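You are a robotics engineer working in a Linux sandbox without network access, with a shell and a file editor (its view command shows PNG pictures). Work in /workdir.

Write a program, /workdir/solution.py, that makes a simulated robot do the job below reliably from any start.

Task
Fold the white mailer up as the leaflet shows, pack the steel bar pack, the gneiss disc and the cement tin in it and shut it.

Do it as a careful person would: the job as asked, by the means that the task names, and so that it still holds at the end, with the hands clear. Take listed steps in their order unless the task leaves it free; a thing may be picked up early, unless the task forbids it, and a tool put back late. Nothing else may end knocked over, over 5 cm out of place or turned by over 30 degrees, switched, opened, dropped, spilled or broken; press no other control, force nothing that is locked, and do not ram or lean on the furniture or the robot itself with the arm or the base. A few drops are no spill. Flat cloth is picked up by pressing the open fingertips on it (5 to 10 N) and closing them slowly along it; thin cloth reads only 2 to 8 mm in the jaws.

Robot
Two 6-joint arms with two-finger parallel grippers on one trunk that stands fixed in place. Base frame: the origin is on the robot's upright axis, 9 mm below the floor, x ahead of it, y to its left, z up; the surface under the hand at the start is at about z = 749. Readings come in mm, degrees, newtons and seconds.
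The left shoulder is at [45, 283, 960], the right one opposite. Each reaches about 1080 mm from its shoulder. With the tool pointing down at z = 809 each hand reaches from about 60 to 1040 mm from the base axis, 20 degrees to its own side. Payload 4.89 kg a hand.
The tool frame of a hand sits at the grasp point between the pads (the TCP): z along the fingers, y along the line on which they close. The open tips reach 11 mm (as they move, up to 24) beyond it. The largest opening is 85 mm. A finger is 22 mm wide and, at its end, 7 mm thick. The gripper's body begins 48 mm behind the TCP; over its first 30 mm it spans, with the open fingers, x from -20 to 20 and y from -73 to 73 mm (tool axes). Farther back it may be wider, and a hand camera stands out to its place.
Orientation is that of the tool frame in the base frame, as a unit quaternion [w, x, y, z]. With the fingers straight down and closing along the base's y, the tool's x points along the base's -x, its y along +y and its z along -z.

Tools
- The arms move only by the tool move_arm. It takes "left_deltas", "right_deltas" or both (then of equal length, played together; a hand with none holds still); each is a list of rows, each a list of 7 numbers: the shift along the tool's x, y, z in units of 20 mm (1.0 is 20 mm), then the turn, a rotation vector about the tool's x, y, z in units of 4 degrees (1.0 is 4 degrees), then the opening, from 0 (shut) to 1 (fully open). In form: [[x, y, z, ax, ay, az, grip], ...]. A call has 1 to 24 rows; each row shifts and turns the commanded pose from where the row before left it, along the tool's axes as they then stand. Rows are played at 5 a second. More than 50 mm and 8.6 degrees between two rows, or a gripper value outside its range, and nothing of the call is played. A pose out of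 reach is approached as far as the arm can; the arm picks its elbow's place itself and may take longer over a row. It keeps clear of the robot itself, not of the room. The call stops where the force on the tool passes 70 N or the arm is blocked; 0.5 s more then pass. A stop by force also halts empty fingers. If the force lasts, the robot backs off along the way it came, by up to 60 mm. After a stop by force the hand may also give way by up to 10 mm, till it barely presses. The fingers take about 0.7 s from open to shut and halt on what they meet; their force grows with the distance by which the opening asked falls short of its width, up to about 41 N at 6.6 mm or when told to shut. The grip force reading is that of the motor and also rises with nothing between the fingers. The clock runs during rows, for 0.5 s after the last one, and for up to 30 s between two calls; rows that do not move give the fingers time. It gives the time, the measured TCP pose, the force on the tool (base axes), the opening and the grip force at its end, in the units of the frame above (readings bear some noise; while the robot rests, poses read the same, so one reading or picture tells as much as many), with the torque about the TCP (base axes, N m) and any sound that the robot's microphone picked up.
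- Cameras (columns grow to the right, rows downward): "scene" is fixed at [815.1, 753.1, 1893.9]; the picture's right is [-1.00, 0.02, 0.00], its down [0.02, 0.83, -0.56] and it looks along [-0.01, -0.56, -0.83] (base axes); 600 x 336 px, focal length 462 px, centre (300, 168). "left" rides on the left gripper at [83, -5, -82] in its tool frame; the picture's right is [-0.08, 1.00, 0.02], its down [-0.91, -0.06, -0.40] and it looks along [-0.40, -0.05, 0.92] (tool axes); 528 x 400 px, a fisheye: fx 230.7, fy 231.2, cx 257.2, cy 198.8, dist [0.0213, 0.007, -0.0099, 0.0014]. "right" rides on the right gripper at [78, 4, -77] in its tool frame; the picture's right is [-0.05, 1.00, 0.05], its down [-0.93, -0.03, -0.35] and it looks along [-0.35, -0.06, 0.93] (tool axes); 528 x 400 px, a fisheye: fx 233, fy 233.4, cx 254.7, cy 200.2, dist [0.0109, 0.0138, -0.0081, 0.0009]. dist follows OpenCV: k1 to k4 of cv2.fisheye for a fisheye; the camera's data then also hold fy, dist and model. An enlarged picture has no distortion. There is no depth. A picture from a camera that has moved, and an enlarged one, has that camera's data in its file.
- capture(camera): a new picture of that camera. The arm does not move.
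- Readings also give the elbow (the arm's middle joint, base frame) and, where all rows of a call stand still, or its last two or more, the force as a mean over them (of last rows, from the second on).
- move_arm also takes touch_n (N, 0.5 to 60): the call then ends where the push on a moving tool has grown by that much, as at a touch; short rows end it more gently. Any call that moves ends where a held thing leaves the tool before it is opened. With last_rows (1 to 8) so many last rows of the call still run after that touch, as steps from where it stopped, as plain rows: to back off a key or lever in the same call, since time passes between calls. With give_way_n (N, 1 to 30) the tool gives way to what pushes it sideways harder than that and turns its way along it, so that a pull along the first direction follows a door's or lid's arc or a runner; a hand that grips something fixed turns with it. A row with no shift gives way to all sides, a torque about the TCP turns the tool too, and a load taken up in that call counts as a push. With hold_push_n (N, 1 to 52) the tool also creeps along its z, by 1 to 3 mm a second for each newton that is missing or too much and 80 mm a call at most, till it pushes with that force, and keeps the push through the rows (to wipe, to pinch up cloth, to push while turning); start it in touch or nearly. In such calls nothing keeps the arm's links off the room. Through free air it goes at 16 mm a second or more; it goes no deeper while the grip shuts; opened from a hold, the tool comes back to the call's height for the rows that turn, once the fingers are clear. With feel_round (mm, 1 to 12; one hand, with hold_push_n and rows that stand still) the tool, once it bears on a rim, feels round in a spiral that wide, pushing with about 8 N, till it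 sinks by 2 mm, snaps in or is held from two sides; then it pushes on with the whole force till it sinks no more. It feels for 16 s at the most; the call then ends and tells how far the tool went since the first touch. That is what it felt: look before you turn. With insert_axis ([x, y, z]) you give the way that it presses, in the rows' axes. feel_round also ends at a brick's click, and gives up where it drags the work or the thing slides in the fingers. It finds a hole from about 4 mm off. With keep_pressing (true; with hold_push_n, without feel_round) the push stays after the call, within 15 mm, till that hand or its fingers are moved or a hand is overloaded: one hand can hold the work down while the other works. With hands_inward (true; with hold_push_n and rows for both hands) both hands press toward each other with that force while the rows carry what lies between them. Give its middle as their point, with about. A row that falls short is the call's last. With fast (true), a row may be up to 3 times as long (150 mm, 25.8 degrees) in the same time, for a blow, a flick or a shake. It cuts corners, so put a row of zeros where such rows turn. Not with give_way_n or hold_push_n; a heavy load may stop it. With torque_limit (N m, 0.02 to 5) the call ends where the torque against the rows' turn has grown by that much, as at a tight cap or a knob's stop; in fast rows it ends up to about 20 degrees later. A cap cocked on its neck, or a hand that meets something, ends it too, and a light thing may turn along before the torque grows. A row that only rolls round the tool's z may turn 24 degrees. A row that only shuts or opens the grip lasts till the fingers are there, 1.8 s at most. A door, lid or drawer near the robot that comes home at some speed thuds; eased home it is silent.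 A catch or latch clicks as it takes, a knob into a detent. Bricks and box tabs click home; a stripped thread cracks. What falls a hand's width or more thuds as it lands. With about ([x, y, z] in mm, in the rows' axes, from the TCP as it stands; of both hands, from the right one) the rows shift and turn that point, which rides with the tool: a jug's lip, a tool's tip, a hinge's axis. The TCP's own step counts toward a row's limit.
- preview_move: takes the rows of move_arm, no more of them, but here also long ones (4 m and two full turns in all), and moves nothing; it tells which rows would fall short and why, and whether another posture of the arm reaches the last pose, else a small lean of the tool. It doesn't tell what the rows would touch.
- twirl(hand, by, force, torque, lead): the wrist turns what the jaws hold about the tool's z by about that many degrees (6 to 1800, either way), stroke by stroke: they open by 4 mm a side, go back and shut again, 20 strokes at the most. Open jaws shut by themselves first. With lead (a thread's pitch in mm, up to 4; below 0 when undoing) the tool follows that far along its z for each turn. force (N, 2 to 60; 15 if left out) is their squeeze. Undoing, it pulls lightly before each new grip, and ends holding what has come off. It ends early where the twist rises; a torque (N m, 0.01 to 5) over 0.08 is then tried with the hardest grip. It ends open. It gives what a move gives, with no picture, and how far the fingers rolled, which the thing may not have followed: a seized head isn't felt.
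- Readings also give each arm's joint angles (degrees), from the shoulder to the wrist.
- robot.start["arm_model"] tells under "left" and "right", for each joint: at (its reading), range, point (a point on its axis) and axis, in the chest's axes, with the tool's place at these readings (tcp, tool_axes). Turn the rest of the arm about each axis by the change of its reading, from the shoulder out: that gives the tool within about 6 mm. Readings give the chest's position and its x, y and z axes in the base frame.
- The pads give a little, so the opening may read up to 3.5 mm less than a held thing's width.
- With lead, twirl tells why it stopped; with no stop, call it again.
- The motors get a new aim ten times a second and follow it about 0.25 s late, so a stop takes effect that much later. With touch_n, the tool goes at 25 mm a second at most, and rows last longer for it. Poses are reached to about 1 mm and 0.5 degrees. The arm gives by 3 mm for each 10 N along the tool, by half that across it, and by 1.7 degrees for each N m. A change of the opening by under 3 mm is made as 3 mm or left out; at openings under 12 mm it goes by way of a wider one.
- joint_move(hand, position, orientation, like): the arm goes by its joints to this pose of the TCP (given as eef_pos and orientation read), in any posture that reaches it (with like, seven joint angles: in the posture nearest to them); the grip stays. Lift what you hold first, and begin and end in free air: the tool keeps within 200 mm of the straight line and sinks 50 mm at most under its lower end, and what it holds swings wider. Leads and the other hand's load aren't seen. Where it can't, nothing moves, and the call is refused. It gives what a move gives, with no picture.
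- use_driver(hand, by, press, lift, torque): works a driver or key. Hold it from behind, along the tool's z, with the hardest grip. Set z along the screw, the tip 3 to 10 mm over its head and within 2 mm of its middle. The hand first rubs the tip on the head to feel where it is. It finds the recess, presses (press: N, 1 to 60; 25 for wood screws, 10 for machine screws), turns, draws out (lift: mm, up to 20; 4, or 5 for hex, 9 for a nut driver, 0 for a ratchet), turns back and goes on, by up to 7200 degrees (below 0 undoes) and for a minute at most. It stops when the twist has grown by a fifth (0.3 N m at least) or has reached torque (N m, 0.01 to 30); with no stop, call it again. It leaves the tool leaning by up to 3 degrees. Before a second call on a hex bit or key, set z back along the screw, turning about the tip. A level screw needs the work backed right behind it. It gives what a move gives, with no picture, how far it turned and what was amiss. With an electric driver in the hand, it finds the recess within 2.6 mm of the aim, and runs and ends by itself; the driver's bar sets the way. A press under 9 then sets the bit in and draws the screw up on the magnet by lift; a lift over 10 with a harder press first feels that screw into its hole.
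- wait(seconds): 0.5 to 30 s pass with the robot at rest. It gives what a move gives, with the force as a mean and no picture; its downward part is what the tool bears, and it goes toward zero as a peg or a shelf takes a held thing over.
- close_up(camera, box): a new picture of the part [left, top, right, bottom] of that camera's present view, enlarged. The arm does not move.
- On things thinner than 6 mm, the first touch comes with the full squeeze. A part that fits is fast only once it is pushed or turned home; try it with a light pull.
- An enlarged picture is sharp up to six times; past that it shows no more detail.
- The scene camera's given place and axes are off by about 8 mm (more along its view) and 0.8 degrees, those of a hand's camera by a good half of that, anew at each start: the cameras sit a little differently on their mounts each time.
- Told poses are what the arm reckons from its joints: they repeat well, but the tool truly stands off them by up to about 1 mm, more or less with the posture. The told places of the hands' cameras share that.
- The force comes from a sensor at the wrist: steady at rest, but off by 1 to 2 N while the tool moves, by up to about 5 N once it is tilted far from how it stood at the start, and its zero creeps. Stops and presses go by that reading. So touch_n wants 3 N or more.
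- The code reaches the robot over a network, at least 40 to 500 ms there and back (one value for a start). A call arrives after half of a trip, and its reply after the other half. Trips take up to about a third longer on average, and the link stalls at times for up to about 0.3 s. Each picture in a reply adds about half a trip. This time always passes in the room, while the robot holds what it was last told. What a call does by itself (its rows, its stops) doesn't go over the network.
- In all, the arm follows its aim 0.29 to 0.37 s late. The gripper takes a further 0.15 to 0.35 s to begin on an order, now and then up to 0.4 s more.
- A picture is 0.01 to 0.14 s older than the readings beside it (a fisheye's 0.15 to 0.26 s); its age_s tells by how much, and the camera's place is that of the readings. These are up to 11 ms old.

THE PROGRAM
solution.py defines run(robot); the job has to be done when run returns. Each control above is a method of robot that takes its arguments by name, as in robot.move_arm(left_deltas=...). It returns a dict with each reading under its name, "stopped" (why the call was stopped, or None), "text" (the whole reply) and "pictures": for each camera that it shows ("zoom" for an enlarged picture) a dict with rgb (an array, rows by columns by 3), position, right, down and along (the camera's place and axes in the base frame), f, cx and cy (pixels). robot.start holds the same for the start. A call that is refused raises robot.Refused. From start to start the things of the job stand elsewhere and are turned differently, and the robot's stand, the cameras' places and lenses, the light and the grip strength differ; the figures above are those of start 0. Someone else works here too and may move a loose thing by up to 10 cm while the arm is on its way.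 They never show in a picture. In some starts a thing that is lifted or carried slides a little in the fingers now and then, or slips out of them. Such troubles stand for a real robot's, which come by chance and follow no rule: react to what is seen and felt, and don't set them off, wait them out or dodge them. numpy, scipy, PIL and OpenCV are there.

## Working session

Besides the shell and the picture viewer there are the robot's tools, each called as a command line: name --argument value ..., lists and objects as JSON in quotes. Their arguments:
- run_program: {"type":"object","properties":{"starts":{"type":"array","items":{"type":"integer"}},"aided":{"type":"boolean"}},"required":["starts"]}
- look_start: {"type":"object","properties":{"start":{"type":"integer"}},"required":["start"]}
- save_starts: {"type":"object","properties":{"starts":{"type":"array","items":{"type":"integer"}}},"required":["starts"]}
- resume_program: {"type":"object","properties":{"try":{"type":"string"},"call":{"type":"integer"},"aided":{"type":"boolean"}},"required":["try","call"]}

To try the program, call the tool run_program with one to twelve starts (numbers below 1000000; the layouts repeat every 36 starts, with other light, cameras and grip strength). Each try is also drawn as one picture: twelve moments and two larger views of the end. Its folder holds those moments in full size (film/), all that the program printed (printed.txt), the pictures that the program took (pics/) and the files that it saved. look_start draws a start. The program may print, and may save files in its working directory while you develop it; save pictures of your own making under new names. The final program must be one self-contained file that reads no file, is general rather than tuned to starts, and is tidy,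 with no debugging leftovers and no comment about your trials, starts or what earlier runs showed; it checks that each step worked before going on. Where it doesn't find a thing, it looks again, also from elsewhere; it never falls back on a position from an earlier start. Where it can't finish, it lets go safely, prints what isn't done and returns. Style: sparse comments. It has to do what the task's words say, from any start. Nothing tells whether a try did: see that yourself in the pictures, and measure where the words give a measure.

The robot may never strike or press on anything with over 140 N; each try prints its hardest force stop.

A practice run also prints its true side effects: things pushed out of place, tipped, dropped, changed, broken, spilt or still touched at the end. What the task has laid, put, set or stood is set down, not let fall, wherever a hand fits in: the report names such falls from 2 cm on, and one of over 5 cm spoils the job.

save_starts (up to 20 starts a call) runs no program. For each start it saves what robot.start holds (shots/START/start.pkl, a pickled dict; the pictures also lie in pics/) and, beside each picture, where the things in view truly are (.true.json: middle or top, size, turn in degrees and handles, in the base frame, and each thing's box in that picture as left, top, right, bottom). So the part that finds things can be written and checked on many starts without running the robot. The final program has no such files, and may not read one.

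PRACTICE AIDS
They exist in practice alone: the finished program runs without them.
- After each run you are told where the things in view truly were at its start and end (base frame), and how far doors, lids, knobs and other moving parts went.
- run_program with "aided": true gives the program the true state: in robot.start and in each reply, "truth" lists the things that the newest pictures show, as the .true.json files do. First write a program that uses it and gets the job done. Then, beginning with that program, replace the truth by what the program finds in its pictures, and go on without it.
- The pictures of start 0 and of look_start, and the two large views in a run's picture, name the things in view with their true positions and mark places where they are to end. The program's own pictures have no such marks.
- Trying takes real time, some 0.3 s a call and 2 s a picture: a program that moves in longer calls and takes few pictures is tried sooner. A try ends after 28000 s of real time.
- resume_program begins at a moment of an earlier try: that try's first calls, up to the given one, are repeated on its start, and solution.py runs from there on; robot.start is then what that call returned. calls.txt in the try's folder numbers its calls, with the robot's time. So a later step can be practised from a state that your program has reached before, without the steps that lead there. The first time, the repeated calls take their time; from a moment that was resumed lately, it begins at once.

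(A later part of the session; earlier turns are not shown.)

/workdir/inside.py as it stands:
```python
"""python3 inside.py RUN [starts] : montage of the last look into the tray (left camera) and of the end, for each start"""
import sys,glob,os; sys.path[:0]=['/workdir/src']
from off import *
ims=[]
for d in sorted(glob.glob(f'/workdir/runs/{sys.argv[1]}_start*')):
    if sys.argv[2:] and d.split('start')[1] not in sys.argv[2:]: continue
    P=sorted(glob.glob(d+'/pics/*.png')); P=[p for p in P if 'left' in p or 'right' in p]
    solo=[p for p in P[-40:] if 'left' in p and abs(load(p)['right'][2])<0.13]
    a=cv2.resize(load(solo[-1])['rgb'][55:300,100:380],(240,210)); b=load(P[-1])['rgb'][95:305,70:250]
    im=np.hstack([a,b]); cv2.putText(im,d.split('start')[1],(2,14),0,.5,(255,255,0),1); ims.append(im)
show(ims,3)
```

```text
truly, at the start (base frame, mm): white mailer middle [717.0, 263.0, 747.0], turned -119.0 degrees; steel bar pack middle [930.0, 464.0, 754.0], turned 3.0 degrees; white mailer inside top [720.0, 261.0, 749.0], turned -119.0 degrees; gneiss disc middle [427.0, -134.0, 755.0], turned 87.0 degrees; cement tin middle [502.0, -10.0, 754.0], turned 62.0 degrees; white mailer right inner wall middle [618.0, 85.0, 747.0], turned to 0.0 degrees (shut 90.0, open 0.0); white mailer right wall top middle [635.0, 115.0, 747.0], turned to 0.0 degrees (shut 90.0, open 0.0); white mailer right back ear middle [735.0, 107.0, 747.0], turned to 0.0 degrees (shut 90.0, open 0.0); white mailer right outer wall middle [652.0, 145.0, 747.0], turned to 0.0 degrees (shut 90.0, open 0.0); white mailer right lid wing middle [823.0, 72.0, 747.0], turned to 0.0 degrees (shut 90.0, open 0.0); white mailer right front ear middle [575.0, 196.0, 747.0], turned to -0.0 degrees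 (shut 90.0, open 0.0); white mailer left front ear middle [699.0, 419.0, 747.0], turned to -0.0 degrees (shut 90.0, open 0.0); white mailer front wall middle [636.0, 308.0, 747.0], turned to 0.0 degrees (shut 90.0, open 0.0); white mailer back wall middle [798.0, 218.0, 747.0], turned to -0.0 degrees (shut 90.0, open 0.0); white mailer lid middle [878.0, 174.0, 747.0], turned to -0.0 degrees (shut 90.0, open 0.0); white mailer left outer wall middle [782.0, 381.0, 747.0], turned to 0.0 degrees (shut 90.0, open 0.0)
truly, at the end (base frame, mm): white mailer left wall top middle [656.0, 286.0, 810.0], turned to 93.6 degrees (shut 90.0, open 0.0); white mailer right wall top middle [580.0, 100.0, 811.0], turned to 82.9 degrees (shut 90.0, open 0.0); white mailer left outer wall middle [657.0, 289.0, 779.0], turned to 89.6 degrees (shut 90.0, open 0.0); white mailer right outer wall middle [579.0, 97.0, 779.0], turned to 89.6 degrees (shut 90.0, open 0.0); white mailer left lid wing middle [652.0, 276.0, 785.0], turned to 95.4 degrees (shut 90.0, open 0.0); white mailer left inner wall middle [655.0, 282.0, 779.0], turned to 85.8 degrees (shut 90.0, open 0.0); white mailer right inner wall middle [582.0, 104.0, 780.0], turned to 96.4 degrees (shut 90.0, open 0.0); white mailer right lid wing middle [584.0, 110.0, 785.0], turned to 94.8 degrees (shut 90.0, open 0.0); white mailer lid middle [618.0, 193.0, 808.0], turned to 91.2 degrees (shut 90.0, open 0.0); white mailer front wall middle [561.0, 217.0, 779.0], turned to 89.3 degrees (shut 90.0, open 0.0); white mailer back wall middle [674.0, 170.0, 779.0], turned to 91.0 degrees (shut 90.0, open 0.0)
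truly, parts that move: white mailer right inner wall turns from 90 (shut) to 0 (open) degrees: 0 at the start, 0 to 120.5 on the way, 96.4 at the end; white mailer right wall top turns from 90 (shut) to 0 (open) degrees: 0 at the start, 0 to 99.2 on the way, 82.9 at the end; white mailer right back ear turns from 90 (shut) to 0 (open) degrees: 0 at the start, -14.9 to 157.1 on the way, 89.5 at the end; white mailer right outer wall turns from 90 (shut) to 0 (open) degrees: 0 at the start, 0 to 90.4 on the way, 89.6 at the end; white mailer right lid wing turns from 90 (shut) to 0 (open) degrees: 0 at the start, 0 to 160.8 on the way, 94.8 at the end; white mailer right front ear turns from 90 (shut) to 0 (open) degrees: -0 at the start, -28.4 to 159.2 on the way, 89.5 at the end; white mailer left front ear turns from 90 (shut) to 0 (open) degrees: -0 at the start, -28.4 to 166 on the way, 89.5 at the end; white mailer front wall turns from 90 (shut) to 0 (open) degrees: 0 at the start, -4.5 to 147.2 on the way, 89.3 at the end
The mailer is folded, packed and shut.

start 343: the program ran to its end; ended at 890 s after 426 calls; force stops 0; side effects: none; picture: runs/079_start343/film.png
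truly, at the start (base frame, mm): white mailer middle [706.0, 98.0, 742.0], turned -92.0 degrees; steel bar pack middle [904.0, 420.0, 749.0], turned 169.0 degrees; white mailer inside top [710.0, 98.0, 743.0], turned -92.0 degrees; gneiss disc middle [520.0, -2.0, 750.0], turned 46.0 degrees; cement tin middle [600.0, -174.0, 750.0], turned -125.0 degrees; white mailer right front ear middle [609.0, -25.0, 742.0], turned to -0.0 degrees (shut 90.0, open 0.0); white mailer right inner wall middle [698.0, -106.0, 742.0], turned to 0.0 degrees (shut 90.0, open 0.0); white mailer right wall top middle [699.0, -72.0, 742.0], turned to 0.0 degrees (shut 90.0, open 0.0); white mailer right outer wall middle [701.0, -37.0, 742.0], turned to 0.0 degrees (shut 90.0, open 0.0); white mailer front wall middle [614.0, 102.0, 742.0], turned to 0.0 degrees (shut 90.0, open 0.0); white mailer right back ear middle [792.0, -33.0, 742.0], turned to 0.0 degrees (shut 90.0, open 0.0); white mailer left front ear middle [620.0, 229.0, 742.0], turned to -0.0 degrees (shut 90.0, open 0.0); white mailer left inner wall middle [715.0, 302.0, 742.0], turned to 0.0 degrees (shut 90.0, open 0.0); white mailer left wall top middle [714.0, 268.0, 742.0], turned to 0.0 degrees (shut 90.0, open 0.0); white mailer left outer wall middle [712.0, 233.0, 742.0], turned to 0.0 degrees (shut 90.0, open 0.0); white mailer back wall middle [799.0, 94.0, 742.0], turned to -0.0 degrees (shut 90.0, open 0.0)
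truly, at the end (base frame, mm): white mailer left wall top middle [733.0, 219.0, 805.0], turned to 87.0 degrees (shut 90.0, open 0.0); white mailer right wall top middle [632.0, 45.0, 805.0], turned to 84.9 degrees (shut 90.0, open 0.0); white mailer left outer wall middle [734.0, 221.0, 773.0], turned to 89.6 degrees (shut 90.0, open 0.0); white mailer right outer wall middle [631.0, 42.0, 773.0], turned to 89.6 degrees (shut 90.0, open 0.0); white mailer left inner wall middle [731.0, 215.0, 774.0], turned to 92.3 degrees (shut 90.0, open 0.0); white mailer right inner wall middle [634.0, 48.0, 774.0], turned to 94.5 degrees (shut 90.0, open 0.0); white mailer left lid wing middle [728.0, 210.0, 779.0], turned to 95.0 degrees (shut 90.0, open 0.0); white mailer right lid wing middle [638.0, 54.0, 779.0], turned to 95.6 degrees (shut 90.0, open 0.0); white mailer lid middle [683.0, 132.0, 802.0], turned to 91.0 degrees (shut 90.0, open 0.0); white mailer front wall middle [629.0, 163.0, 773.0], turned to 89.2 degrees (shut 90.0, open 0.0)
truly, parts that move: white mailer right front ear turns from 90 (shut) to 0 (open) degrees: -0 at the start, -24.8 to 158.1 on the way, 89.5 at the end; white mailer right inner wall turns from 90 (shut) to 0 (open) degrees: 0 at the start, 0 to 120 on the way, 94.5 at the end; white mailer right wall top turns from 90 (shut) to 0 (open) degrees: 0 at the start, 0 to 99.2 on the way, 84.9 at the end; white mailer right outer wall turns from 90 (shut) to 0 (open) degrees: 0 at the start, 0 to 90.4 on the way, 89.6 at the end; white mailer front wall turns from 90 (shut) to 0 (open) degrees: 0 at the start, -4.3 to 145.4 on the way, 89.2 at the end; white mailer right back ear turns from 90 (shut) to 0 (open) degrees: 0 at the start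, -18.1 to 156.8 on the way, 89.6 at the end; white mailer left front ear turns from 90 (shut) to 0 (open) degrees: -0 at the start, -24.8 to 160.7 on the way, 89.5 at the end; white mailer left inner wall turns from 90 (shut) to 0 (open) degrees: 0 at the start, 0 to 115.4 on the way, 92.3 at the end
The mailer is folded, packed and shut.

start 344: the program ran to its end; ended at 855 s after 406 calls; force stops 0; side effects: none; picture: runs/079_start344/film.png
truly, at the start (base frame, mm): white mailer middle [713.0, 122.0, 736.0], turned -177.0 degrees; steel bar pack middle [1015.0, 181.0, 742.0], turned 86.0 degrees; white mailer inside top [714.0, 118.0, 737.0], turned -177.0 degrees; gneiss disc middle [592.0, -148.0, 743.0], turned -154.0 degrees; cement tin middle [481.0, -130.0, 743.0], turned 2.0 degrees; white mailer tuck flap middle [727.0, -150.0, 736.0], turned to -0.0 degrees (shut 90.0, open 0.0); white mailer right lid wing middle [607.0, -69.0, 736.0], turned to 0.0 degrees (shut 90.0, open 0.0); white mailer right front ear middle [582.0, 207.0, 736.0], turned to -0.0 degrees (shut 90.0, open 0.0); white mailer lid middle [723.0, -62.0, 736.0], turned to -0.0 degrees (shut 90.0, open 0.0); white mailer front wall middle [709.0, 214.0, 736.0], turned to 0.0 degrees (shut 90.0, open 0.0); white mailer right outer wall middle [579.0, 115.0, 736.0], turned to 0.0 degrees (shut 90.0, open 0.0); white mailer right wall top middle [544.0, 113.0, 736.0], turned to 0.0 degrees (shut 90.0, open 0.0); white mailer right inner wall middle [510.0, 112.0, 736.0], turned to 0.0 degrees (shut 90.0, open 0.0); white mailer left lid wing middle [838.0, -58.0, 736.0], turned to 0.0 degrees (shut 90.0, open 0.0); white mailer right back ear middle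 [591.0, 24.0, 736.0], turned to 0.0 degrees (shut 90.0, open 0.0); white mailer back wall middle [718.0, 29.0, 736.0], turned to -0.0 degrees (shut 90.0, open 0.0)
truly, at the end (base frame, mm): white mailer left wall top middle [725.0, 201.0, 799.0], turned to 89.2 degrees (shut 90.0, open 0.0); white mailer right wall top middle [627.0, 26.0, 799.0], turned to 85.4 degrees (shut 90.0, open 0.0); white mailer left outer wall middle [726.0, 204.0, 767.0], turned to 89.6 degrees (shut 90.0, open 0.0); white mailer right outer wall middle [626.0, 23.0, 767.0], turned to 89.6 degrees (shut 90.0, open 0.0); white mailer left inner wall middle [723.0, 197.0, 768.0], turned to 90.1 degrees (shut 90.0, open 0.0); white mailer left lid wing middle [720.0, 192.0, 773.0], turned to 95.1 degrees (shut 90.0, open 0.0); white mailer right inner wall middle [629.0, 29.0, 768.0], turned to 94.0 degrees (shut 90.0, open 0.0); white mailer right lid wing middle [632.0, 34.0, 773.0], turned to 94.0 degrees (shut 90.0, open 0.0); white mailer lid middle [676.0, 113.0, 796.0], turned to 91.0 degrees (shut 90.0, open 0.0); white mailer front wall middle [622.0, 143.0, 767.0], turned to 89.2 degrees (shut 90.0, open 0.0); white mailer back wall middle [729.0, 84.0, 767.0], turned to 91.2 degrees (shut 90.0, open 0.0)
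truly, parts that move: white mailer tuck flap turns from 90 (shut) to 0 (open) degrees: -0 at the start, -0.3 to 111 on the way, 88.6 at the end; white mailer right lid wing turns from 90 (shut) to 0 (open) degrees: 0 at the start, 0 to 159.9 on the way, 94 at the end; white mailer right front ear turns from 90 (shut) to 0 (open) degrees: -0 at the start, -27.9 to 156.9 on the way, 89.5 at the end; white mailer lid turns from 90 (shut) to 0 (open) degrees: -0 at the start, -6.6 to 91 on the way, 91 at the end; white mailer front wall turns from 90 (shut) to 0 (open) degrees: 0 at the start, -4 to 146.7 on the way, 89.2 at the end; white mailer right outer wall turns from 90 (shut) to 0 (open) degrees: 0 at the start, 0 to 90.4 on the way, 89.6 at the end; white mailer right wall top turns from 90 (shut) to 0 (open) degrees: 0 at the start, 0 to 99 on the way, 85.4 at the end; white mailer right inner wall turns from 90 (shut) to 0 (open) degrees: 0 at the start, 0 to 121.6 on the way, 94 at the end
The mailer is folded, packed and shut.

start 345: the program ran to its end; ended at 955 s after 381 calls; force stops 0; side effects: none; picture: runs/079_start345/film.png
truly, at the start (base frame, mm): white mailer middle [712.0, 178.0, 749.0], turned -76.0 degrees; steel bar pack middle [477.0, 14.0, 756.0], turned 41.0 degrees; white mailer inside top [715.0, 179.0, 751.0], turned -76.0 degrees; gneiss disc middle [662.0, -102.0, 756.0], turned -49.0 degrees; cement tin middle [831.0, 576.0, 757.0], turned 148.0 degrees; white mailer left inner wall middle [663.0, 377.0, 749.0], turned to 0.0 degrees (shut 90.0, open 0.0); white mailer right front ear middle [653.0, 33.0, 749.0], turned to -0.0 degrees (shut 90.0, open 0.0); white mailer left wall top middle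 [671.0, 343.0, 749.0], turned to 0.0 degrees (shut 90.0, open 0.0); white mailer left front ear middle [592.0, 280.0, 749.0], turned to -0.0 degrees (shut 90.0, open 0.0); white mailer left outer wall middle [679.0, 310.0, 749.0], turned to 0.0 degrees (shut 90.0, open 0.0); white mailer right inner wall middle [760.0, -20.0, 749.0], turned to 0.0 degrees (shut 90.0, open 0.0); white mailer right wall top middle [752.0, 14.0, 749.0], turned to 0.0 degrees (shut 90.0, open 0.0); white mailer right outer wall middle [744.0, 47.0, 749.0], turned to 0.0 degrees (shut 90.0, open 0.0); white mailer left back ear middle [770.0, 324.0, 749.0], turned to 0.0 degrees (shut 90.0, open 0.0); white mailer front wall middle [621.0, 156.0, 749.0], turned to 0.0 degrees (shut 90.0, open 0.0); white mailer left lid wing middle [864.0, 335.0, 749.0], turned to 0.0 degrees (shut 90.0, open 0.0)
truly, at the end (base frame, mm): white mailer right wall top middle [589.0, 91.0, 812.0], turned to 91.5 degrees (shut 90.0, open 0.0); white mailer left wall top middle [671.0, 274.0, 812.0], turned to 86.5 degrees (shut 90.0, open 0.0); white mailer right outer wall middle [587.0, 88.0, 781.0], turned to 89.6 degrees (shut 90.0, open 0.0); white mailer left outer wall middle [672.0, 277.0, 781.0], turned to 89.6 degrees (shut 90.0, open 0.0); white mailer right inner wall middle [590.0, 95.0, 781.0], turned to 87.9 degrees (shut 90.0, open 0.0); white mailer right lid wing middle [593.0, 101.0, 786.0], turned to 95.4 degrees (shut 90.0, open 0.0); white mailer left inner wall middle [669.0, 271.0, 782.0], turned to 92.8 degrees (shut 90.0, open 0.0); white mailer left lid wing middle [667.0, 264.0, 786.0], turned to 95.4 degrees (shut 90.0, open 0.0); white mailer lid middle [630.0, 183.0, 810.0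], turned to 91.0 degrees (shut 90.0, open 0.0); white mailer front wall middle [573.0, 208.0, 780.0], turned to 89.2 degrees (shut 90.0, open 0.0)
truly, parts that move: white mailer left inner wall turns from 90 (shut) to 0 (open) degrees: 0 at the start, 0 to 114.8 on the way, 92.8 at the end; white mailer right front ear turns from 90 (shut) to 0 (open) degrees: -0 at the start, -27.9 to 159.9 on the way, 89.5 at the end; white mailer left wall top turns from 90 (shut) to 0 (open) degrees: 0 at the start, 0 to 98.4 on the way, 86.5 at the end; white mailer left front ear turns from 90 (shut) to 0 (open) degrees: -0 at the start, -27.9 to 163.4 on the way, 89.5 at the end; white mailer left outer wall turns from 90 (shut) to 0 (open) degrees: 0 at the start, 0 to 90.5 on the way, 89.6 at the end; white mailer right inner wall turns from 90 (shut) to 0 (open) degrees: 0 at the start, 0 to 116.2 on the way, 87.9 at the end; white mailer right wall top turns from 90 (shut) to 0 (open) degrees: 0 at the start, 0 to 99 on the way, 91.5 at the end; white mailer right outer wall turns from 90 (shut) to 0 (open) degrees: 0 at the start, 0 to 90.4 on the way, 89.6 at the end
The mailer is folded, packed and shut.

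start 346: the program ran to its end; ended at 853 s after 374 calls; force stops 0; side effects: none; picture: runs/079_start346/film.png
truly, at the start (base frame, mm): white mailer middle [769.0, 111.0, 735.0], turned -133.0 degrees; steel bar pack middle [1012.0, 154.0, 742.0], turned 2.0 degrees; white mailer inside top [772.0, 108.0, 737.0], turned -133.0 degrees; gneiss disc middle [522.0, -216.0, 744.0], turned 59.0 degrees; cement tin middle [489.0, -123.0, 743.0], turned -15.0 degrees; white mailer right inner wall middle [631.0, -40.0, 735.0], turned to 0.0 degrees (shut 90.0, open 0.0); white mailer right wall top middle [654.0, -14.0, 735.0], turned to 0.0 degrees (shut 90.0, open 0.0); white mailer right back ear middle [750.0, -45.0, 735.0], turned to 0.0 degrees (shut 90.0, open 0.0); white mailer right lid wing middle [828.0, -100.0, 735.0], turned to 0.0 degrees (shut 90.0, open 0.0); white mailer front wall middle [701.0, 174.0, 735.0], turned to 0.0 degrees (shut 90.0, open 0.0); white mailer right outer wall middle [678.0, 11.0, 735.0], turned to 0.0 degrees (shut 90.0, open 0.0); white mailer right front ear middle [615.0, 79.0, 735.0], turned to -0.0 degrees (shut 90.0, open 0.0); white mailer left front ear middle [787.0, 267.0, 735.0], turned to -0.0 degrees (shut 90.0, open 0.0); white mailer left outer wall middle [860.0, 210.0, 735.0], turned to 0.0 degrees (shut 90.0, open 0.0); white mailer lid middle [905.0, -14.0, 735.0], turned to -0.0 degrees (shut 90.0, open 0.0); white mailer back wall middle [838.0, 48.0, 735.0], turned to -0.0 degrees (shut 90.0, open 0.0)
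truly, at the end (base frame, mm): white mailer right wall top middle [647.0, 22.0, 799.0], turned to 86.9 degrees (shut 90.0, open 0.0); white mailer left wall top middle [754.0, 192.0, 799.0], turned to 87.0 degrees (shut 90.0, open 0.0); white mailer right outer wall middle [645.0, 19.0, 767.0], turned to 89.6 degrees (shut 90.0, open 0.0); white mailer left outer wall middle [755.0, 195.0, 767.0], turned to 89.6 degrees (shut 90.0, open 0.0); white mailer right inner wall middle [649.0, 25.0, 768.0], turned to 92.4 degrees (shut 90.0, open 0.0); white mailer right lid wing middle [652.0, 31.0, 773.0], turned to 94.9 degrees (shut 90.0, open 0.0); white mailer left inner wall middle [752.0, 188.0, 768.0], turned to 92.4 degrees (shut 90.0, open 0.0); white mailer left lid wing middle [748.0, 182.0, 773.0], turned to 96.5 degrees (shut 90.0, open 0.0); white mailer lid middle [701.0, 107.0, 796.0], turned to 91.2 degrees (shut 90.0, open 0.0); white mailer front wall middle [648.0, 140.0, 767.0], turned to 89.3 degrees (shut 90.0, open 0.0); white mailer back wall middle [752.0, 74.0, 767.0], turned to 91.0 degrees (shut 90.0, open 0.0)
truly, parts that move: white mailer right inner wall turns from 90 (shut) to 0 (open) degrees: 0 at the start, 0 to 119.9 on the way, 92.4 at the end; white mailer right wall top turns from 90 (shut) to 0 (open) degrees: 0 at the start, 0 to 98.9 on the way, 86.9 at the end; white mailer right back ear turns from 90 (shut) to 0 (open) degrees: 0 at the start, -15 to 156.5 on the way, 89.6 at the end; white mailer right lid wing turns from 90 (shut) to 0 (open) degrees: 0 at the start, 0 to 161 on the way, 94.9 at the end; white mailer front wall turns from 90 (shut) to 0 (open) degrees: 0 at the start, -4.5 to 146.7 on the way, 89.3 at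 the end; white mailer right outer wall turns from 90 (shut) to 0 (open) degrees: 0 at the start, 0 to 90.4 on the way, 89.6 at the end; white mailer right front ear turns from 90 (shut) to 0 (open) degrees: -0 at the start, -27.9 to 158.1 on the way, 89.5 at the end; white mailer left front ear turns from 90 (shut) to 0 (open) degrees: -0 at the start, -27.9 to 160.7 on the way, 89.5 at the end
The mailer is folded, packed and shut.

start 347: the program ran to its end; ended at 794 s after 374 calls; force stops 0; side effects: none; picture: runs/079_start347/film.png
truly, at the start (base frame, mm): white mailer middle [732.0, 55.0, 745.0], turned -135.0 degrees; steel bar pack middle [632.0, -252.0, 753.0], turned 119.0 degrees; white mailer inside top [735.0, 52.0, 747.0], turned -135.0 degrees; gneiss disc middle [1002.0, 306.0, 753.0], turned 127.0 degrees; cement tin middle [437.0, -140.0, 753.0], turned -178.0 degrees; white mailer left front ear middle [756.0, 210.0, 745.0], turned to -0.0 degrees (shut 90.0, open 0.0); white mailer right inner wall middle [588.0, -91.0, 745.0], turned to 0.0 degrees (shut 90.0, open 0.0); white mailer right wall top middle [612.0, -66.0, 745.0], turned to 0.0 degrees (shut 90.0, open 0.0); white mailer front wall middle [666.0, 120.0, 745.0], turned to 0.0 degrees (shut 90.0, open 0.0); white mailer right back ear middle [708.0, -100.0, 745.0], turned to 0.0 degrees (shut 90.0, open 0.0); white mailer right outer wall middle [637.0, -41.0, 745.0], turned to 0.0 degrees (shut 90.0, open 0.0); white mailer left outer wall middle [826.0, 151.0, 745.0], turned to 0.0 degrees (shut 90.0, open 0.0); white mailer left wall top middle [851.0, 176.0, 745.0], turned to 0.0 degrees (shut 90.0, open 0.0); white mailer left inner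 wall middle [875.0, 200.0, 745.0], turned to 0.0 degrees (shut 90.0, open 0.0); white mailer right lid wing middle [783.0, -158.0, 745.0], turned to 0.0 degrees (shut 90.0, open 0.0); white mailer right front ear middle [577.0, 28.0, 745.0], turned to -0.0 degrees (shut 90.0, open 0.0)
truly, at the end (base frame, mm): white mailer right wall top middle [621.0, 20.0, 808.0], turned to 87.8 degrees (shut 90.0, open 0.0); white mailer left wall top middle [719.0, 195.0, 808.0], turned to 89.4 degrees (shut 90.0, open 0.0); white mailer right outer wall middle [620.0, 17.0, 777.0], turned to 89.6 degrees (shut 90.0, open 0.0); white mailer left outer wall middle [720.0, 198.0, 777.0], turned to 89.6 degrees (shut 90.0, open 0.0); white mailer right inner wall middle [623.0, 24.0, 778.0], turned to 91.5 degrees (shut 90.0, open 0.0); white mailer right lid wing middle [626.0, 29.0, 783.0], turned to 94.6 degrees (shut 90.0, open 0.0); white mailer left lid wing middle [714.0, 187.0, 783.0], turned to 94.0 degrees (shut 90.0, open 0.0); white mailer left inner wall middle [717.0, 192.0, 777.0], turned to 89.9 degrees (shut 90.0, open 0.0); white mailer lid middle [670.0, 108.0, 806.0], turned to 91.0 degrees (shut 90.0, open 0.0); white mailer front wall middle [616.0, 138.0, 777.0], turned to 89.2 degrees (shut 90.0, open 0.0); white mailer back wall middle [723.0, 78.0, 777.0], turned to 91.1 degrees (shut 90.0, open 0.0)
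truly, parts that move: white mailer left front ear turns from 90 (shut) to 0 (open) degrees: -0 at the start, -26 to 164.7 on the way, 89.5 at the end; white mailer right inner wall turns from 90 (shut) to 0 (open) degrees: 0 at the start, 0 to 118.6 on the way, 91.5 at the end; white mailer right wall top turns from 90 (shut) to 0 (open) degrees: 0 at the start, 0 to 99 on the way, 87.8 at the end; white mailer front wall turns from 90 (shut) to 0 (open) degrees: 0 at the start, -4.3 to 145.8 on the way, 89.2 at the end; white mailer right back ear turns from 90 (shut) to 0 (open) degrees: 0 at the start, -13.6 to 156.8 on the way, 89.6 at the end; white mailer right outer wall turns from 90 (shut) to 0 (open) degrees: 0 at the start, 0 to 90.5 on the way, 89.6 at the end; white mailer left outer wall turns from 90 (shut) to 0 (open) degrees: 0 at the start, 0 to 90.5 on the way, 89.6 at the end; white mailer left wall top turns from 90 (shut) to 0 (open) degrees: 0 at the start, 0 to 98.1 on the way, 89.4 at the end
The mailer is folded, packed and shut.
```

```bash
cd /workdir && cp cand_079.py good_079.py && python3 inside.py 079
```

```text
(no output)
```

View /workdir/pics/m.png

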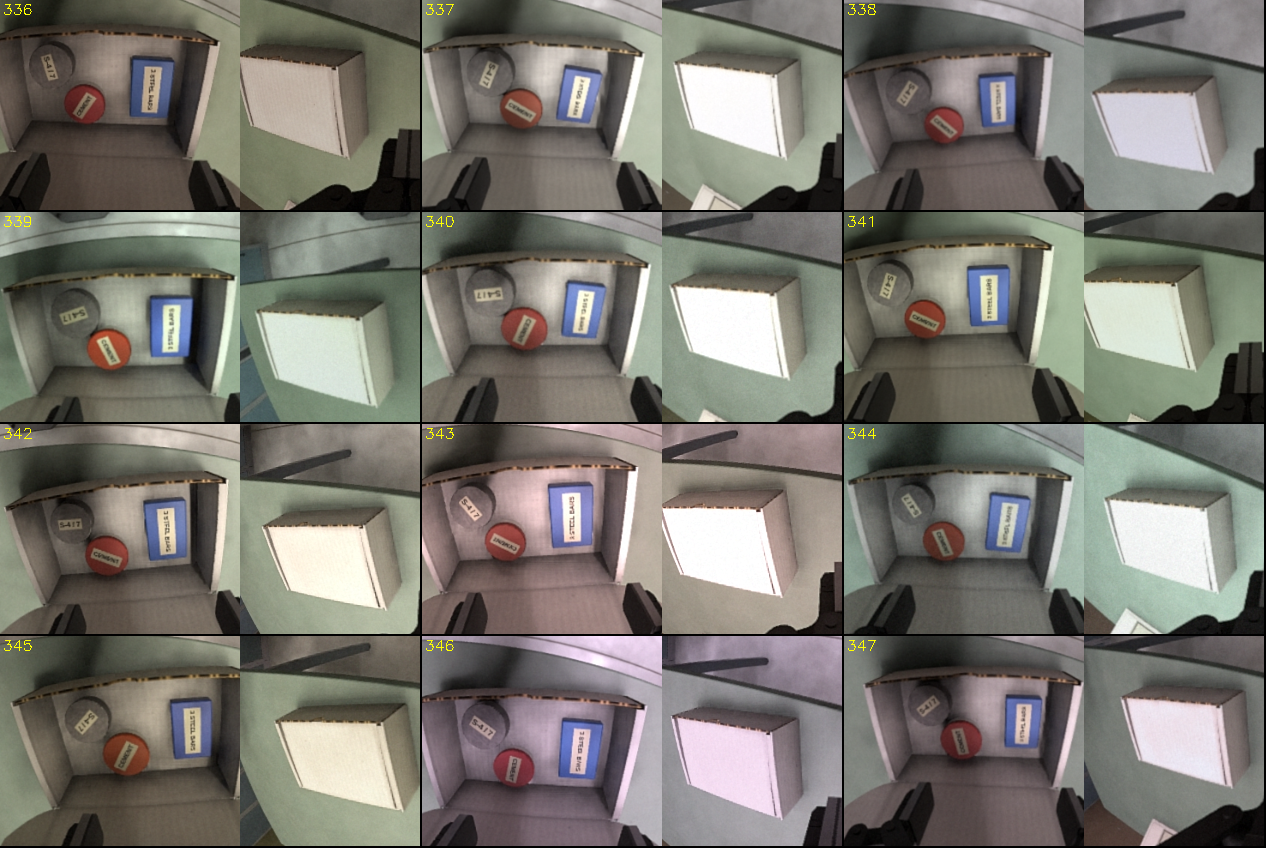

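```bash
cd /workdir && head -c 600 runs/079_start345/calls.txt; echo; grep -c "left the tool" runs/079*/calls.txt | tr '\n' ' '; cat runs/079*/calls.txt | sed 's/[-0-9.]\+//g' | cut -c1-90 | sort | uniq -c | sort -rn | head -20
```

```text
1 1.3 s wait
2 1.8 s capture
3 2.6 s capture
4 7.7 s move_arm
5 9.2 s wait
6 9.7 s capture
7 10.5 s capture
8 15.8 s move_arm
9 17.3 s wait
10 17.8 s capture
11 18.6 s capture
12 22.4 s move_arm
13 23.9 s wait
14 24.5 s capture
15 25.2 s capture
16 32.9 s move_arm
17 38.8 s move_arm
18 41.5 s move_arm
19 44.5 s move_arm
20 49.7 s move_arm
21 51.2 s wait
22 51.8 s capture
23 54.8 s move_arm
24 57.2 s move_arm
25 59.8 s move_arm
26 61.4 s move_arm
27 63.5 s move_arm
28 65.3 s move_arm
29 67.7 s move_arm
30 69.5 s move_arm
31 71.2 s move_arm
32 74.0 s move_arm
33 75.5 s wait
34 76.0 s capture
35 
runs/079_start336/calls.txt:0 runs/079_start337/calls.txt:0 runs/079_start338/calls.txt:0 runs/079_start339/calls.txt:0 runs/079_start340/calls.txt:0 runs/079_start341/calls.txt:0 runs/079_start342/calls.txt:0 runs/079_start343/calls.txt:0 runs/079_start344/calls.txt:0 runs/079_start345/calls.txt:0 runs/079_start346/calls.txt:0 runs/079_start347/calls.txt:0    3258   s move_arm
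    765   s capture
    583   s wait
```

run_program --starts '[324,325,326,327,328,329,330,331,332,333,334,335]'

```text
start 324: the program ran to its end; ended at 891 s after 395 calls; force stops 0; side effects: none; picture: runs/080_start324/film.png
truly, at the start (base frame, mm): white mailer middle [732.0, 113.0, 751.0], turned -128.0 degrees; steel bar pack middle [1037.0, 122.0, 758.0], turned 152.0 degrees; white mailer inside top [735.0, 111.0, 752.0], turned -128.0 degrees; gneiss disc middle [630.0, -230.0, 759.0], turned 66.0 degrees; cement tin middle [521.0, -98.0, 758.0], turned 52.0 degrees; white mailer front wall middle [659.0, 170.0, 751.0], turned to 0.0 degrees (shut 90.0, open 0.0); white mailer right inner wall middle [607.0, -48.0, 751.0], turned to 0.0 degrees (shut 90.0, open 0.0); white mailer left front ear middle [737.0, 270.0, 751.0], turned to -0.0 degrees (shut 90.0, open 0.0); white mailer right front ear middle [582.0, 69.0, 751.0], turned to -0.0 degrees (shut 90.0, open 0.0); white mailer right wall top middle [628.0, -21.0, 751.0], turned to 0.0 degrees (shut 90.0, open 0.0); white mailer right outer wall middle [649.0, 7.0, 751.0], turned to 0.0 degrees (shut 90.0, open 0.0); white mailer right back ear middle [727.0, -44.0, 751.0], turned to 0.0 degrees (shut 90.0, open 0.0); white mailer left outer wall middle [815.0, 220.0, 751.0], turned to 0.0 degrees (shut 90.0, open 0.0); white mailer right lid wing middle [808.0, -91.0, 751.0], turned to 0.0 degrees (shut 90.0, open 0.0); white mailer left wall top middle [836.0, 248.0, 751.0], turned to 0.0 degrees (shut 90.0, open 0.0); white mailer left inner wall middle [857.0, 275.0, 751.0], turned to 0.0 degrees (shut 90.0, open 0.0)
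truly, at the end (base frame, mm): white mailer right wall top middle [635.0, -16.0, 814.0], turned to 88.5 degrees (shut 90.0, open 0.0); white mailer left wall top middle [748.0, 149.0, 814.0], turned to 89.4 degrees (shut 90.0, open 0.0); white mailer right outer wall middle [633.0, -19.0, 783.0], turned to 89.6 degrees (shut 90.0, open 0.0); white mailer left outer wall middle [750.0, 152.0, 783.0], turned to 89.6 degrees (shut 90.0, open 0.0); white mailer right inner wall middle [637.0, -13.0, 783.0], turned to 90.8 degrees (shut 90.0, open 0.0); white mailer right lid wing middle [641.0, -8.0, 788.0], turned to 95.4 degrees (shut 90.0, open 0.0); white mailer left inner wall middle [746.0, 146.0, 783.0], turned to 89.9 degrees (shut 90.0, open 0.0); white mailer left lid wing middle [742.0, 140.0, 788.0], turned to 95.5 degrees (shut 90.0, open 0.0); white mailer lid middle [692.0, 66.0, 811.0], turned to 91.0 degrees (shut 90.0, open 0.0); white mailer front wall middle [640.0, 101.0, 782.0], turned to 89.2 degrees (shut 90.0, open 0.0)
truly, parts that move: white mailer front wall turns from 90 (shut) to 0 (open) degrees: 0 at the start, -4.3 to 147.8 on the way, 89.2 at the end; white mailer right inner wall turns from 90 (shut) to 0 (open) degrees: 0 at the start, 0 to 112.1 on the way, 90.8 at the end; white mailer left front ear turns from 90 (shut) to 0 (open) degrees: -0 at the start, -31.2 to 159.2 on the way, 89.6 at the end; white mailer right front ear turns from 90 (shut) to 0 (open) degrees: -0 at the start, -31.2 to 157.8 on the way, 89.5 at the end; white mailer right wall top turns from 90 (shut) to 0 (open) degrees: 0 at the start, 0 to 99.3 on the way, 88.5 at the end; white mailer right outer wall turns from 90 (shut) to 0 (open) degrees: 0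 at the start, 0 to 90.5 on the way, 89.6 at the end; white mailer right back ear turns from 90 (shut) to 0 (open) degrees: 0 at the start, -14.6 to 157.8 on the way, 89.6 at the end; white mailer left outer wall turns from 90 (shut) to 0 (open) degrees: 0 at the start, 0 to 90.5 on the way, 89.6 at the end
The mailer is folded, packed and shut.

start 325: the program ran to its end; ended at 822 s after 372 calls; force stops 1, the hardest at 70 N; side effects: none; picture: runs/080_start325/film.png
truly, at the start (base frame, mm): white mailer middle [706.0, 129.0, 745.0], turned -124.0 degrees; steel bar pack middle [457.0, -246.0, 752.0], turned -174.0 degrees; white mailer inside top [710.0, 127.0, 746.0], turned -124.0 degrees; gneiss disc middle [957.0, 282.0, 753.0], turned 22.0 degrees; cement tin middle [787.0, -160.0, 753.0], turned 102.0 degrees; white mailer left front ear middle [703.0, 286.0, 745.0], turned to -0.0 degrees (shut 90.0, open 0.0); white mailer front wall middle [630.0, 182.0, 745.0], turned to 0.0 degrees (shut 90.0, open 0.0); white mailer left outer wall middle [783.0, 241.0, 745.0], turned to 0.0 degrees (shut 90.0, open 0.0); white mailer left wall top middle [802.0, 270.0, 745.0], turned to 0.0 degrees (shut 90.0, open 0.0); white mailer left inner wall middle [822.0, 298.0, 745.0], turned to 0.0 degrees (shut 90.0, open 0.0); white mailer right front ear middle [559.0, 76.0, 745.0], turned to -0.0 degrees (shut 90.0, open 0.0); white mailer left back ear middle [854.0, 183.0, 745.0], turned to 0.0 degrees (shut 90.0, open 0.0); white mailer right lid wing middle [794.0, -71.0, 745.0], turned to 0.0 degrees (shut 90.0, open 0.0); white mailer back wall middle [783.0, 77.0, 745.0], turned to -0.0 degrees (shut 90.0, open 0.0);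 white mailer right inner wall middle [591.0, -39.0, 745.0], turned to 0.0 degrees (shut 90.0, open 0.0); white mailer right back ear middle [710.0, -28.0, 745.0], turned to 0.0 degrees (shut 90.0, open 0.0)
truly, at the end (base frame, mm): white mailer right wall top middle [638.0, 31.0, 808.0], turned to 85.5 degrees (shut 90.0, open 0.0); white mailer left wall top middle [746.0, 199.0, 808.0], turned to 89.0 degrees (shut 90.0, open 0.0); white mailer right outer wall middle [636.0, 28.0, 777.0], turned to 89.6 degrees (shut 90.0, open 0.0); white mailer left outer wall middle [748.0, 202.0, 777.0], turned to 89.6 degrees (shut 90.0, open 0.0); white mailer right inner wall middle [640.0, 34.0, 777.0], turned to 93.8 degrees (shut 90.0, open 0.0); white mailer right lid wing middle [644.0, 39.0, 782.0], turned to 95.9 degrees (shut 90.0, open 0.0); white mailer left inner wall middle [744.0, 196.0, 777.0], turned to 90.4 degrees (shut 90.0, open 0.0); white mailer left lid wing middle [741.0, 190.0, 782.0], turned to 95.7 degrees (shut 90.0, open 0.0); white mailer lid middle [693.0, 115.0, 806.0], turned to 91.2 degrees (shut 90.0, open 0.0); white mailer front wall middle [640.0, 148.0, 776.0], turned to 89.3 degrees (shut 90.0, open 0.0)
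truly, parts that move: white mailer left front ear turns from 90 (shut) to 0 (open) degrees: -0 at the start, -27.9 to 161.3 on the way, 89.5 at the end; white mailer front wall turns from 90 (shut) to 0 (open) degrees: 0 at the start, -4.4 to 147 on the way, 89.3 at the end; white mailer left outer wall turns from 90 (shut) to 0 (open) degrees: 0 at the start, 0 to 90.4 on the way, 89.6 at the end; white mailer left wall top turns from 90 (shut) to 0 (open) degrees: 0 at the start, 0 to 98.8 on the way, 89 at the end; white mailer left inner wall turns from 90 (shut) to 0 (open) degrees: 0 at the start, 0 to 113.8 on the way, 90.4 at the end; white mailer right front ear turns from 90 (shut) to 0 (open) degrees: -0 at the start, -27.9 to 157.4 on the way, 89.5 at the end; white mailer left back ear turns from 90 (shut) to 0 (open) degrees: 0 at the start, -16.5 to 159 on the way, 89.6 at the end; white mailer right lid wing turns from 90 (shut) to 0 (open) degrees: 0 at the start, 0 to 162.6 on the way, 95.9 at the end
The mailer is folded, packed and shut.

start 326: the program ran to its end; ended at 831 s after 411 calls; force stops 0; side effects: none; picture: runs/080_start326/film.png
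truly, at the start (base frame, mm): white mailer middle [677.0, 435.0, 746.0], turned 139.0 degrees; steel bar pack middle [639.0, 37.0, 753.0], turned 94.0 degrees; white mailer inside top [675.0, 432.0, 748.0], turned 139.0 degrees; gneiss disc middle [692.0, 694.0, 754.0], turned 26.0 degrees; cement tin middle [570.0, 91.0, 754.0], turned -160.0 degrees; white mailer tuck flap middle [499.0, 229.0, 746.0], turned to -0.0 degrees (shut 90.0, open 0.0); white mailer right inner wall middle [523.0, 569.0, 746.0], turned to 0.0 degrees (shut 90.0, open 0.0); white mailer left lid wing middle [643.0, 219.0, 746.0], turned to 0.0 degrees (shut 90.0, open 0.0); white mailer right wall top middle [549.0, 546.0, 746.0], turned to 0.0 degrees (shut 90.0, open 0.0); white mailer lid middle [557.0, 296.0, 746.0], turned to -0.0 degrees (shut 90.0, open 0.0); white mailer right outer wall middle [576.0, 524.0, 746.0], turned to 0.0 degrees (shut 90.0, open 0.0); white mailer right back ear middle [521.0, 449.0, 746.0], turned to 0.0 degrees (shut 90.0, open 0.0); white mailer right lid wing middle [469.0, 371.0, 746.0], turned to 0.0 degrees (shut 90.0, open 0.0); white mailer right front ear middle [641.0, 588.0, 746.0], turned to -0.0 degrees (shut 90.0, open 0.0); white mailer left back ear middle [714.0, 282.0, 746.0], turned to 0.0 degrees (shut 90.0, open 0.0); white mailer back wall middle [616.0, 365.0, 746.0], turned to -0.0 degrees (shut 90.0, open 0.0)
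truly, at the end (base frame, mm): white mailer right wall top middle [470.0, 36.0, 809.0], turned to 84.1 degrees (shut 90.0, open 0.0); white mailer left wall top middle [485.0, 236.0, 809.0], turned to 92.9 degrees (shut 90.0, open 0.0); white mailer right outer wall middle [470.0, 32.0, 778.0], turned to 89.6 degrees (shut 90.0, open 0.0); white mailer left outer wall middle [485.0, 239.0, 778.0], turned to 89.6 degrees (shut 90.0, open 0.0); white mailer right inner wall middle [471.0, 40.0, 779.0], turned to 95.2 degrees (shut 90.0, open 0.0); white mailer right lid wing middle [471.0, 45.0, 783.0], turned to 93.6 degrees (shut 90.0, open 0.0); white mailer left lid wing middle [484.0, 225.0, 783.0], turned to 95.7 degrees (shut 90.0, open 0.0); white mailer left inner wall middle [484.0, 232.0, 778.0], turned to 86.5 degrees (shut 90.0, open 0.0); white mailer lid middle [478.0, 136.0, 807.0], turned to 91.0 degrees (shut 90.0, open 0.0); white mailer front wall middle [416.0, 140.0, 777.0], turned to 89.2 degrees (shut 90.0, open 0.0)
truly, parts that move: white mailer tuck flap turns from 90 (shut) to 0 (open) degrees: -0 at the start, -0.6 to 109.7 on the way, 88.6 at the end; white mailer right inner wall turns from 90 (shut) to 0 (open) degrees: 0 at the start, 0 to 120 on the way, 95.2 at the end; white mailer left lid wing turns from 90 (shut) to 0 (open) degrees: 0 at the start, 0 to 162.4 on the way, 95.7 at the end; white mailer right wall top turns from 90 (shut) to 0 (open) degrees: 0 at the start, 0 to 98.9 on the way, 84.1 at the end; white mailer lid turns from 90 (shut) to 0 (open) degrees: -0 at the start, -6.6 to 91 on the way, 91 at the end; white mailer right outer wall turns from 90 (shut) to 0 (open) degrees: 0 at the start, 0 to 90.4 on the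 way, 89.6 at the end; white mailer right back ear turns from 90 (shut) to 0 (open) degrees: 0 at the start, -13.9 to 157.7 on the way, 89.6 at the end; white mailer right lid wing turns from 90 (shut) to 0 (open) degrees: 0 at the start, 0 to 160.1 on the way, 93.6 at the end
The mailer is folded, packed and shut.

start 327: the program ran to its end; ended at 859 s after 347 calls; force stops 0; side effects: none; picture: runs/080_start327/film.png
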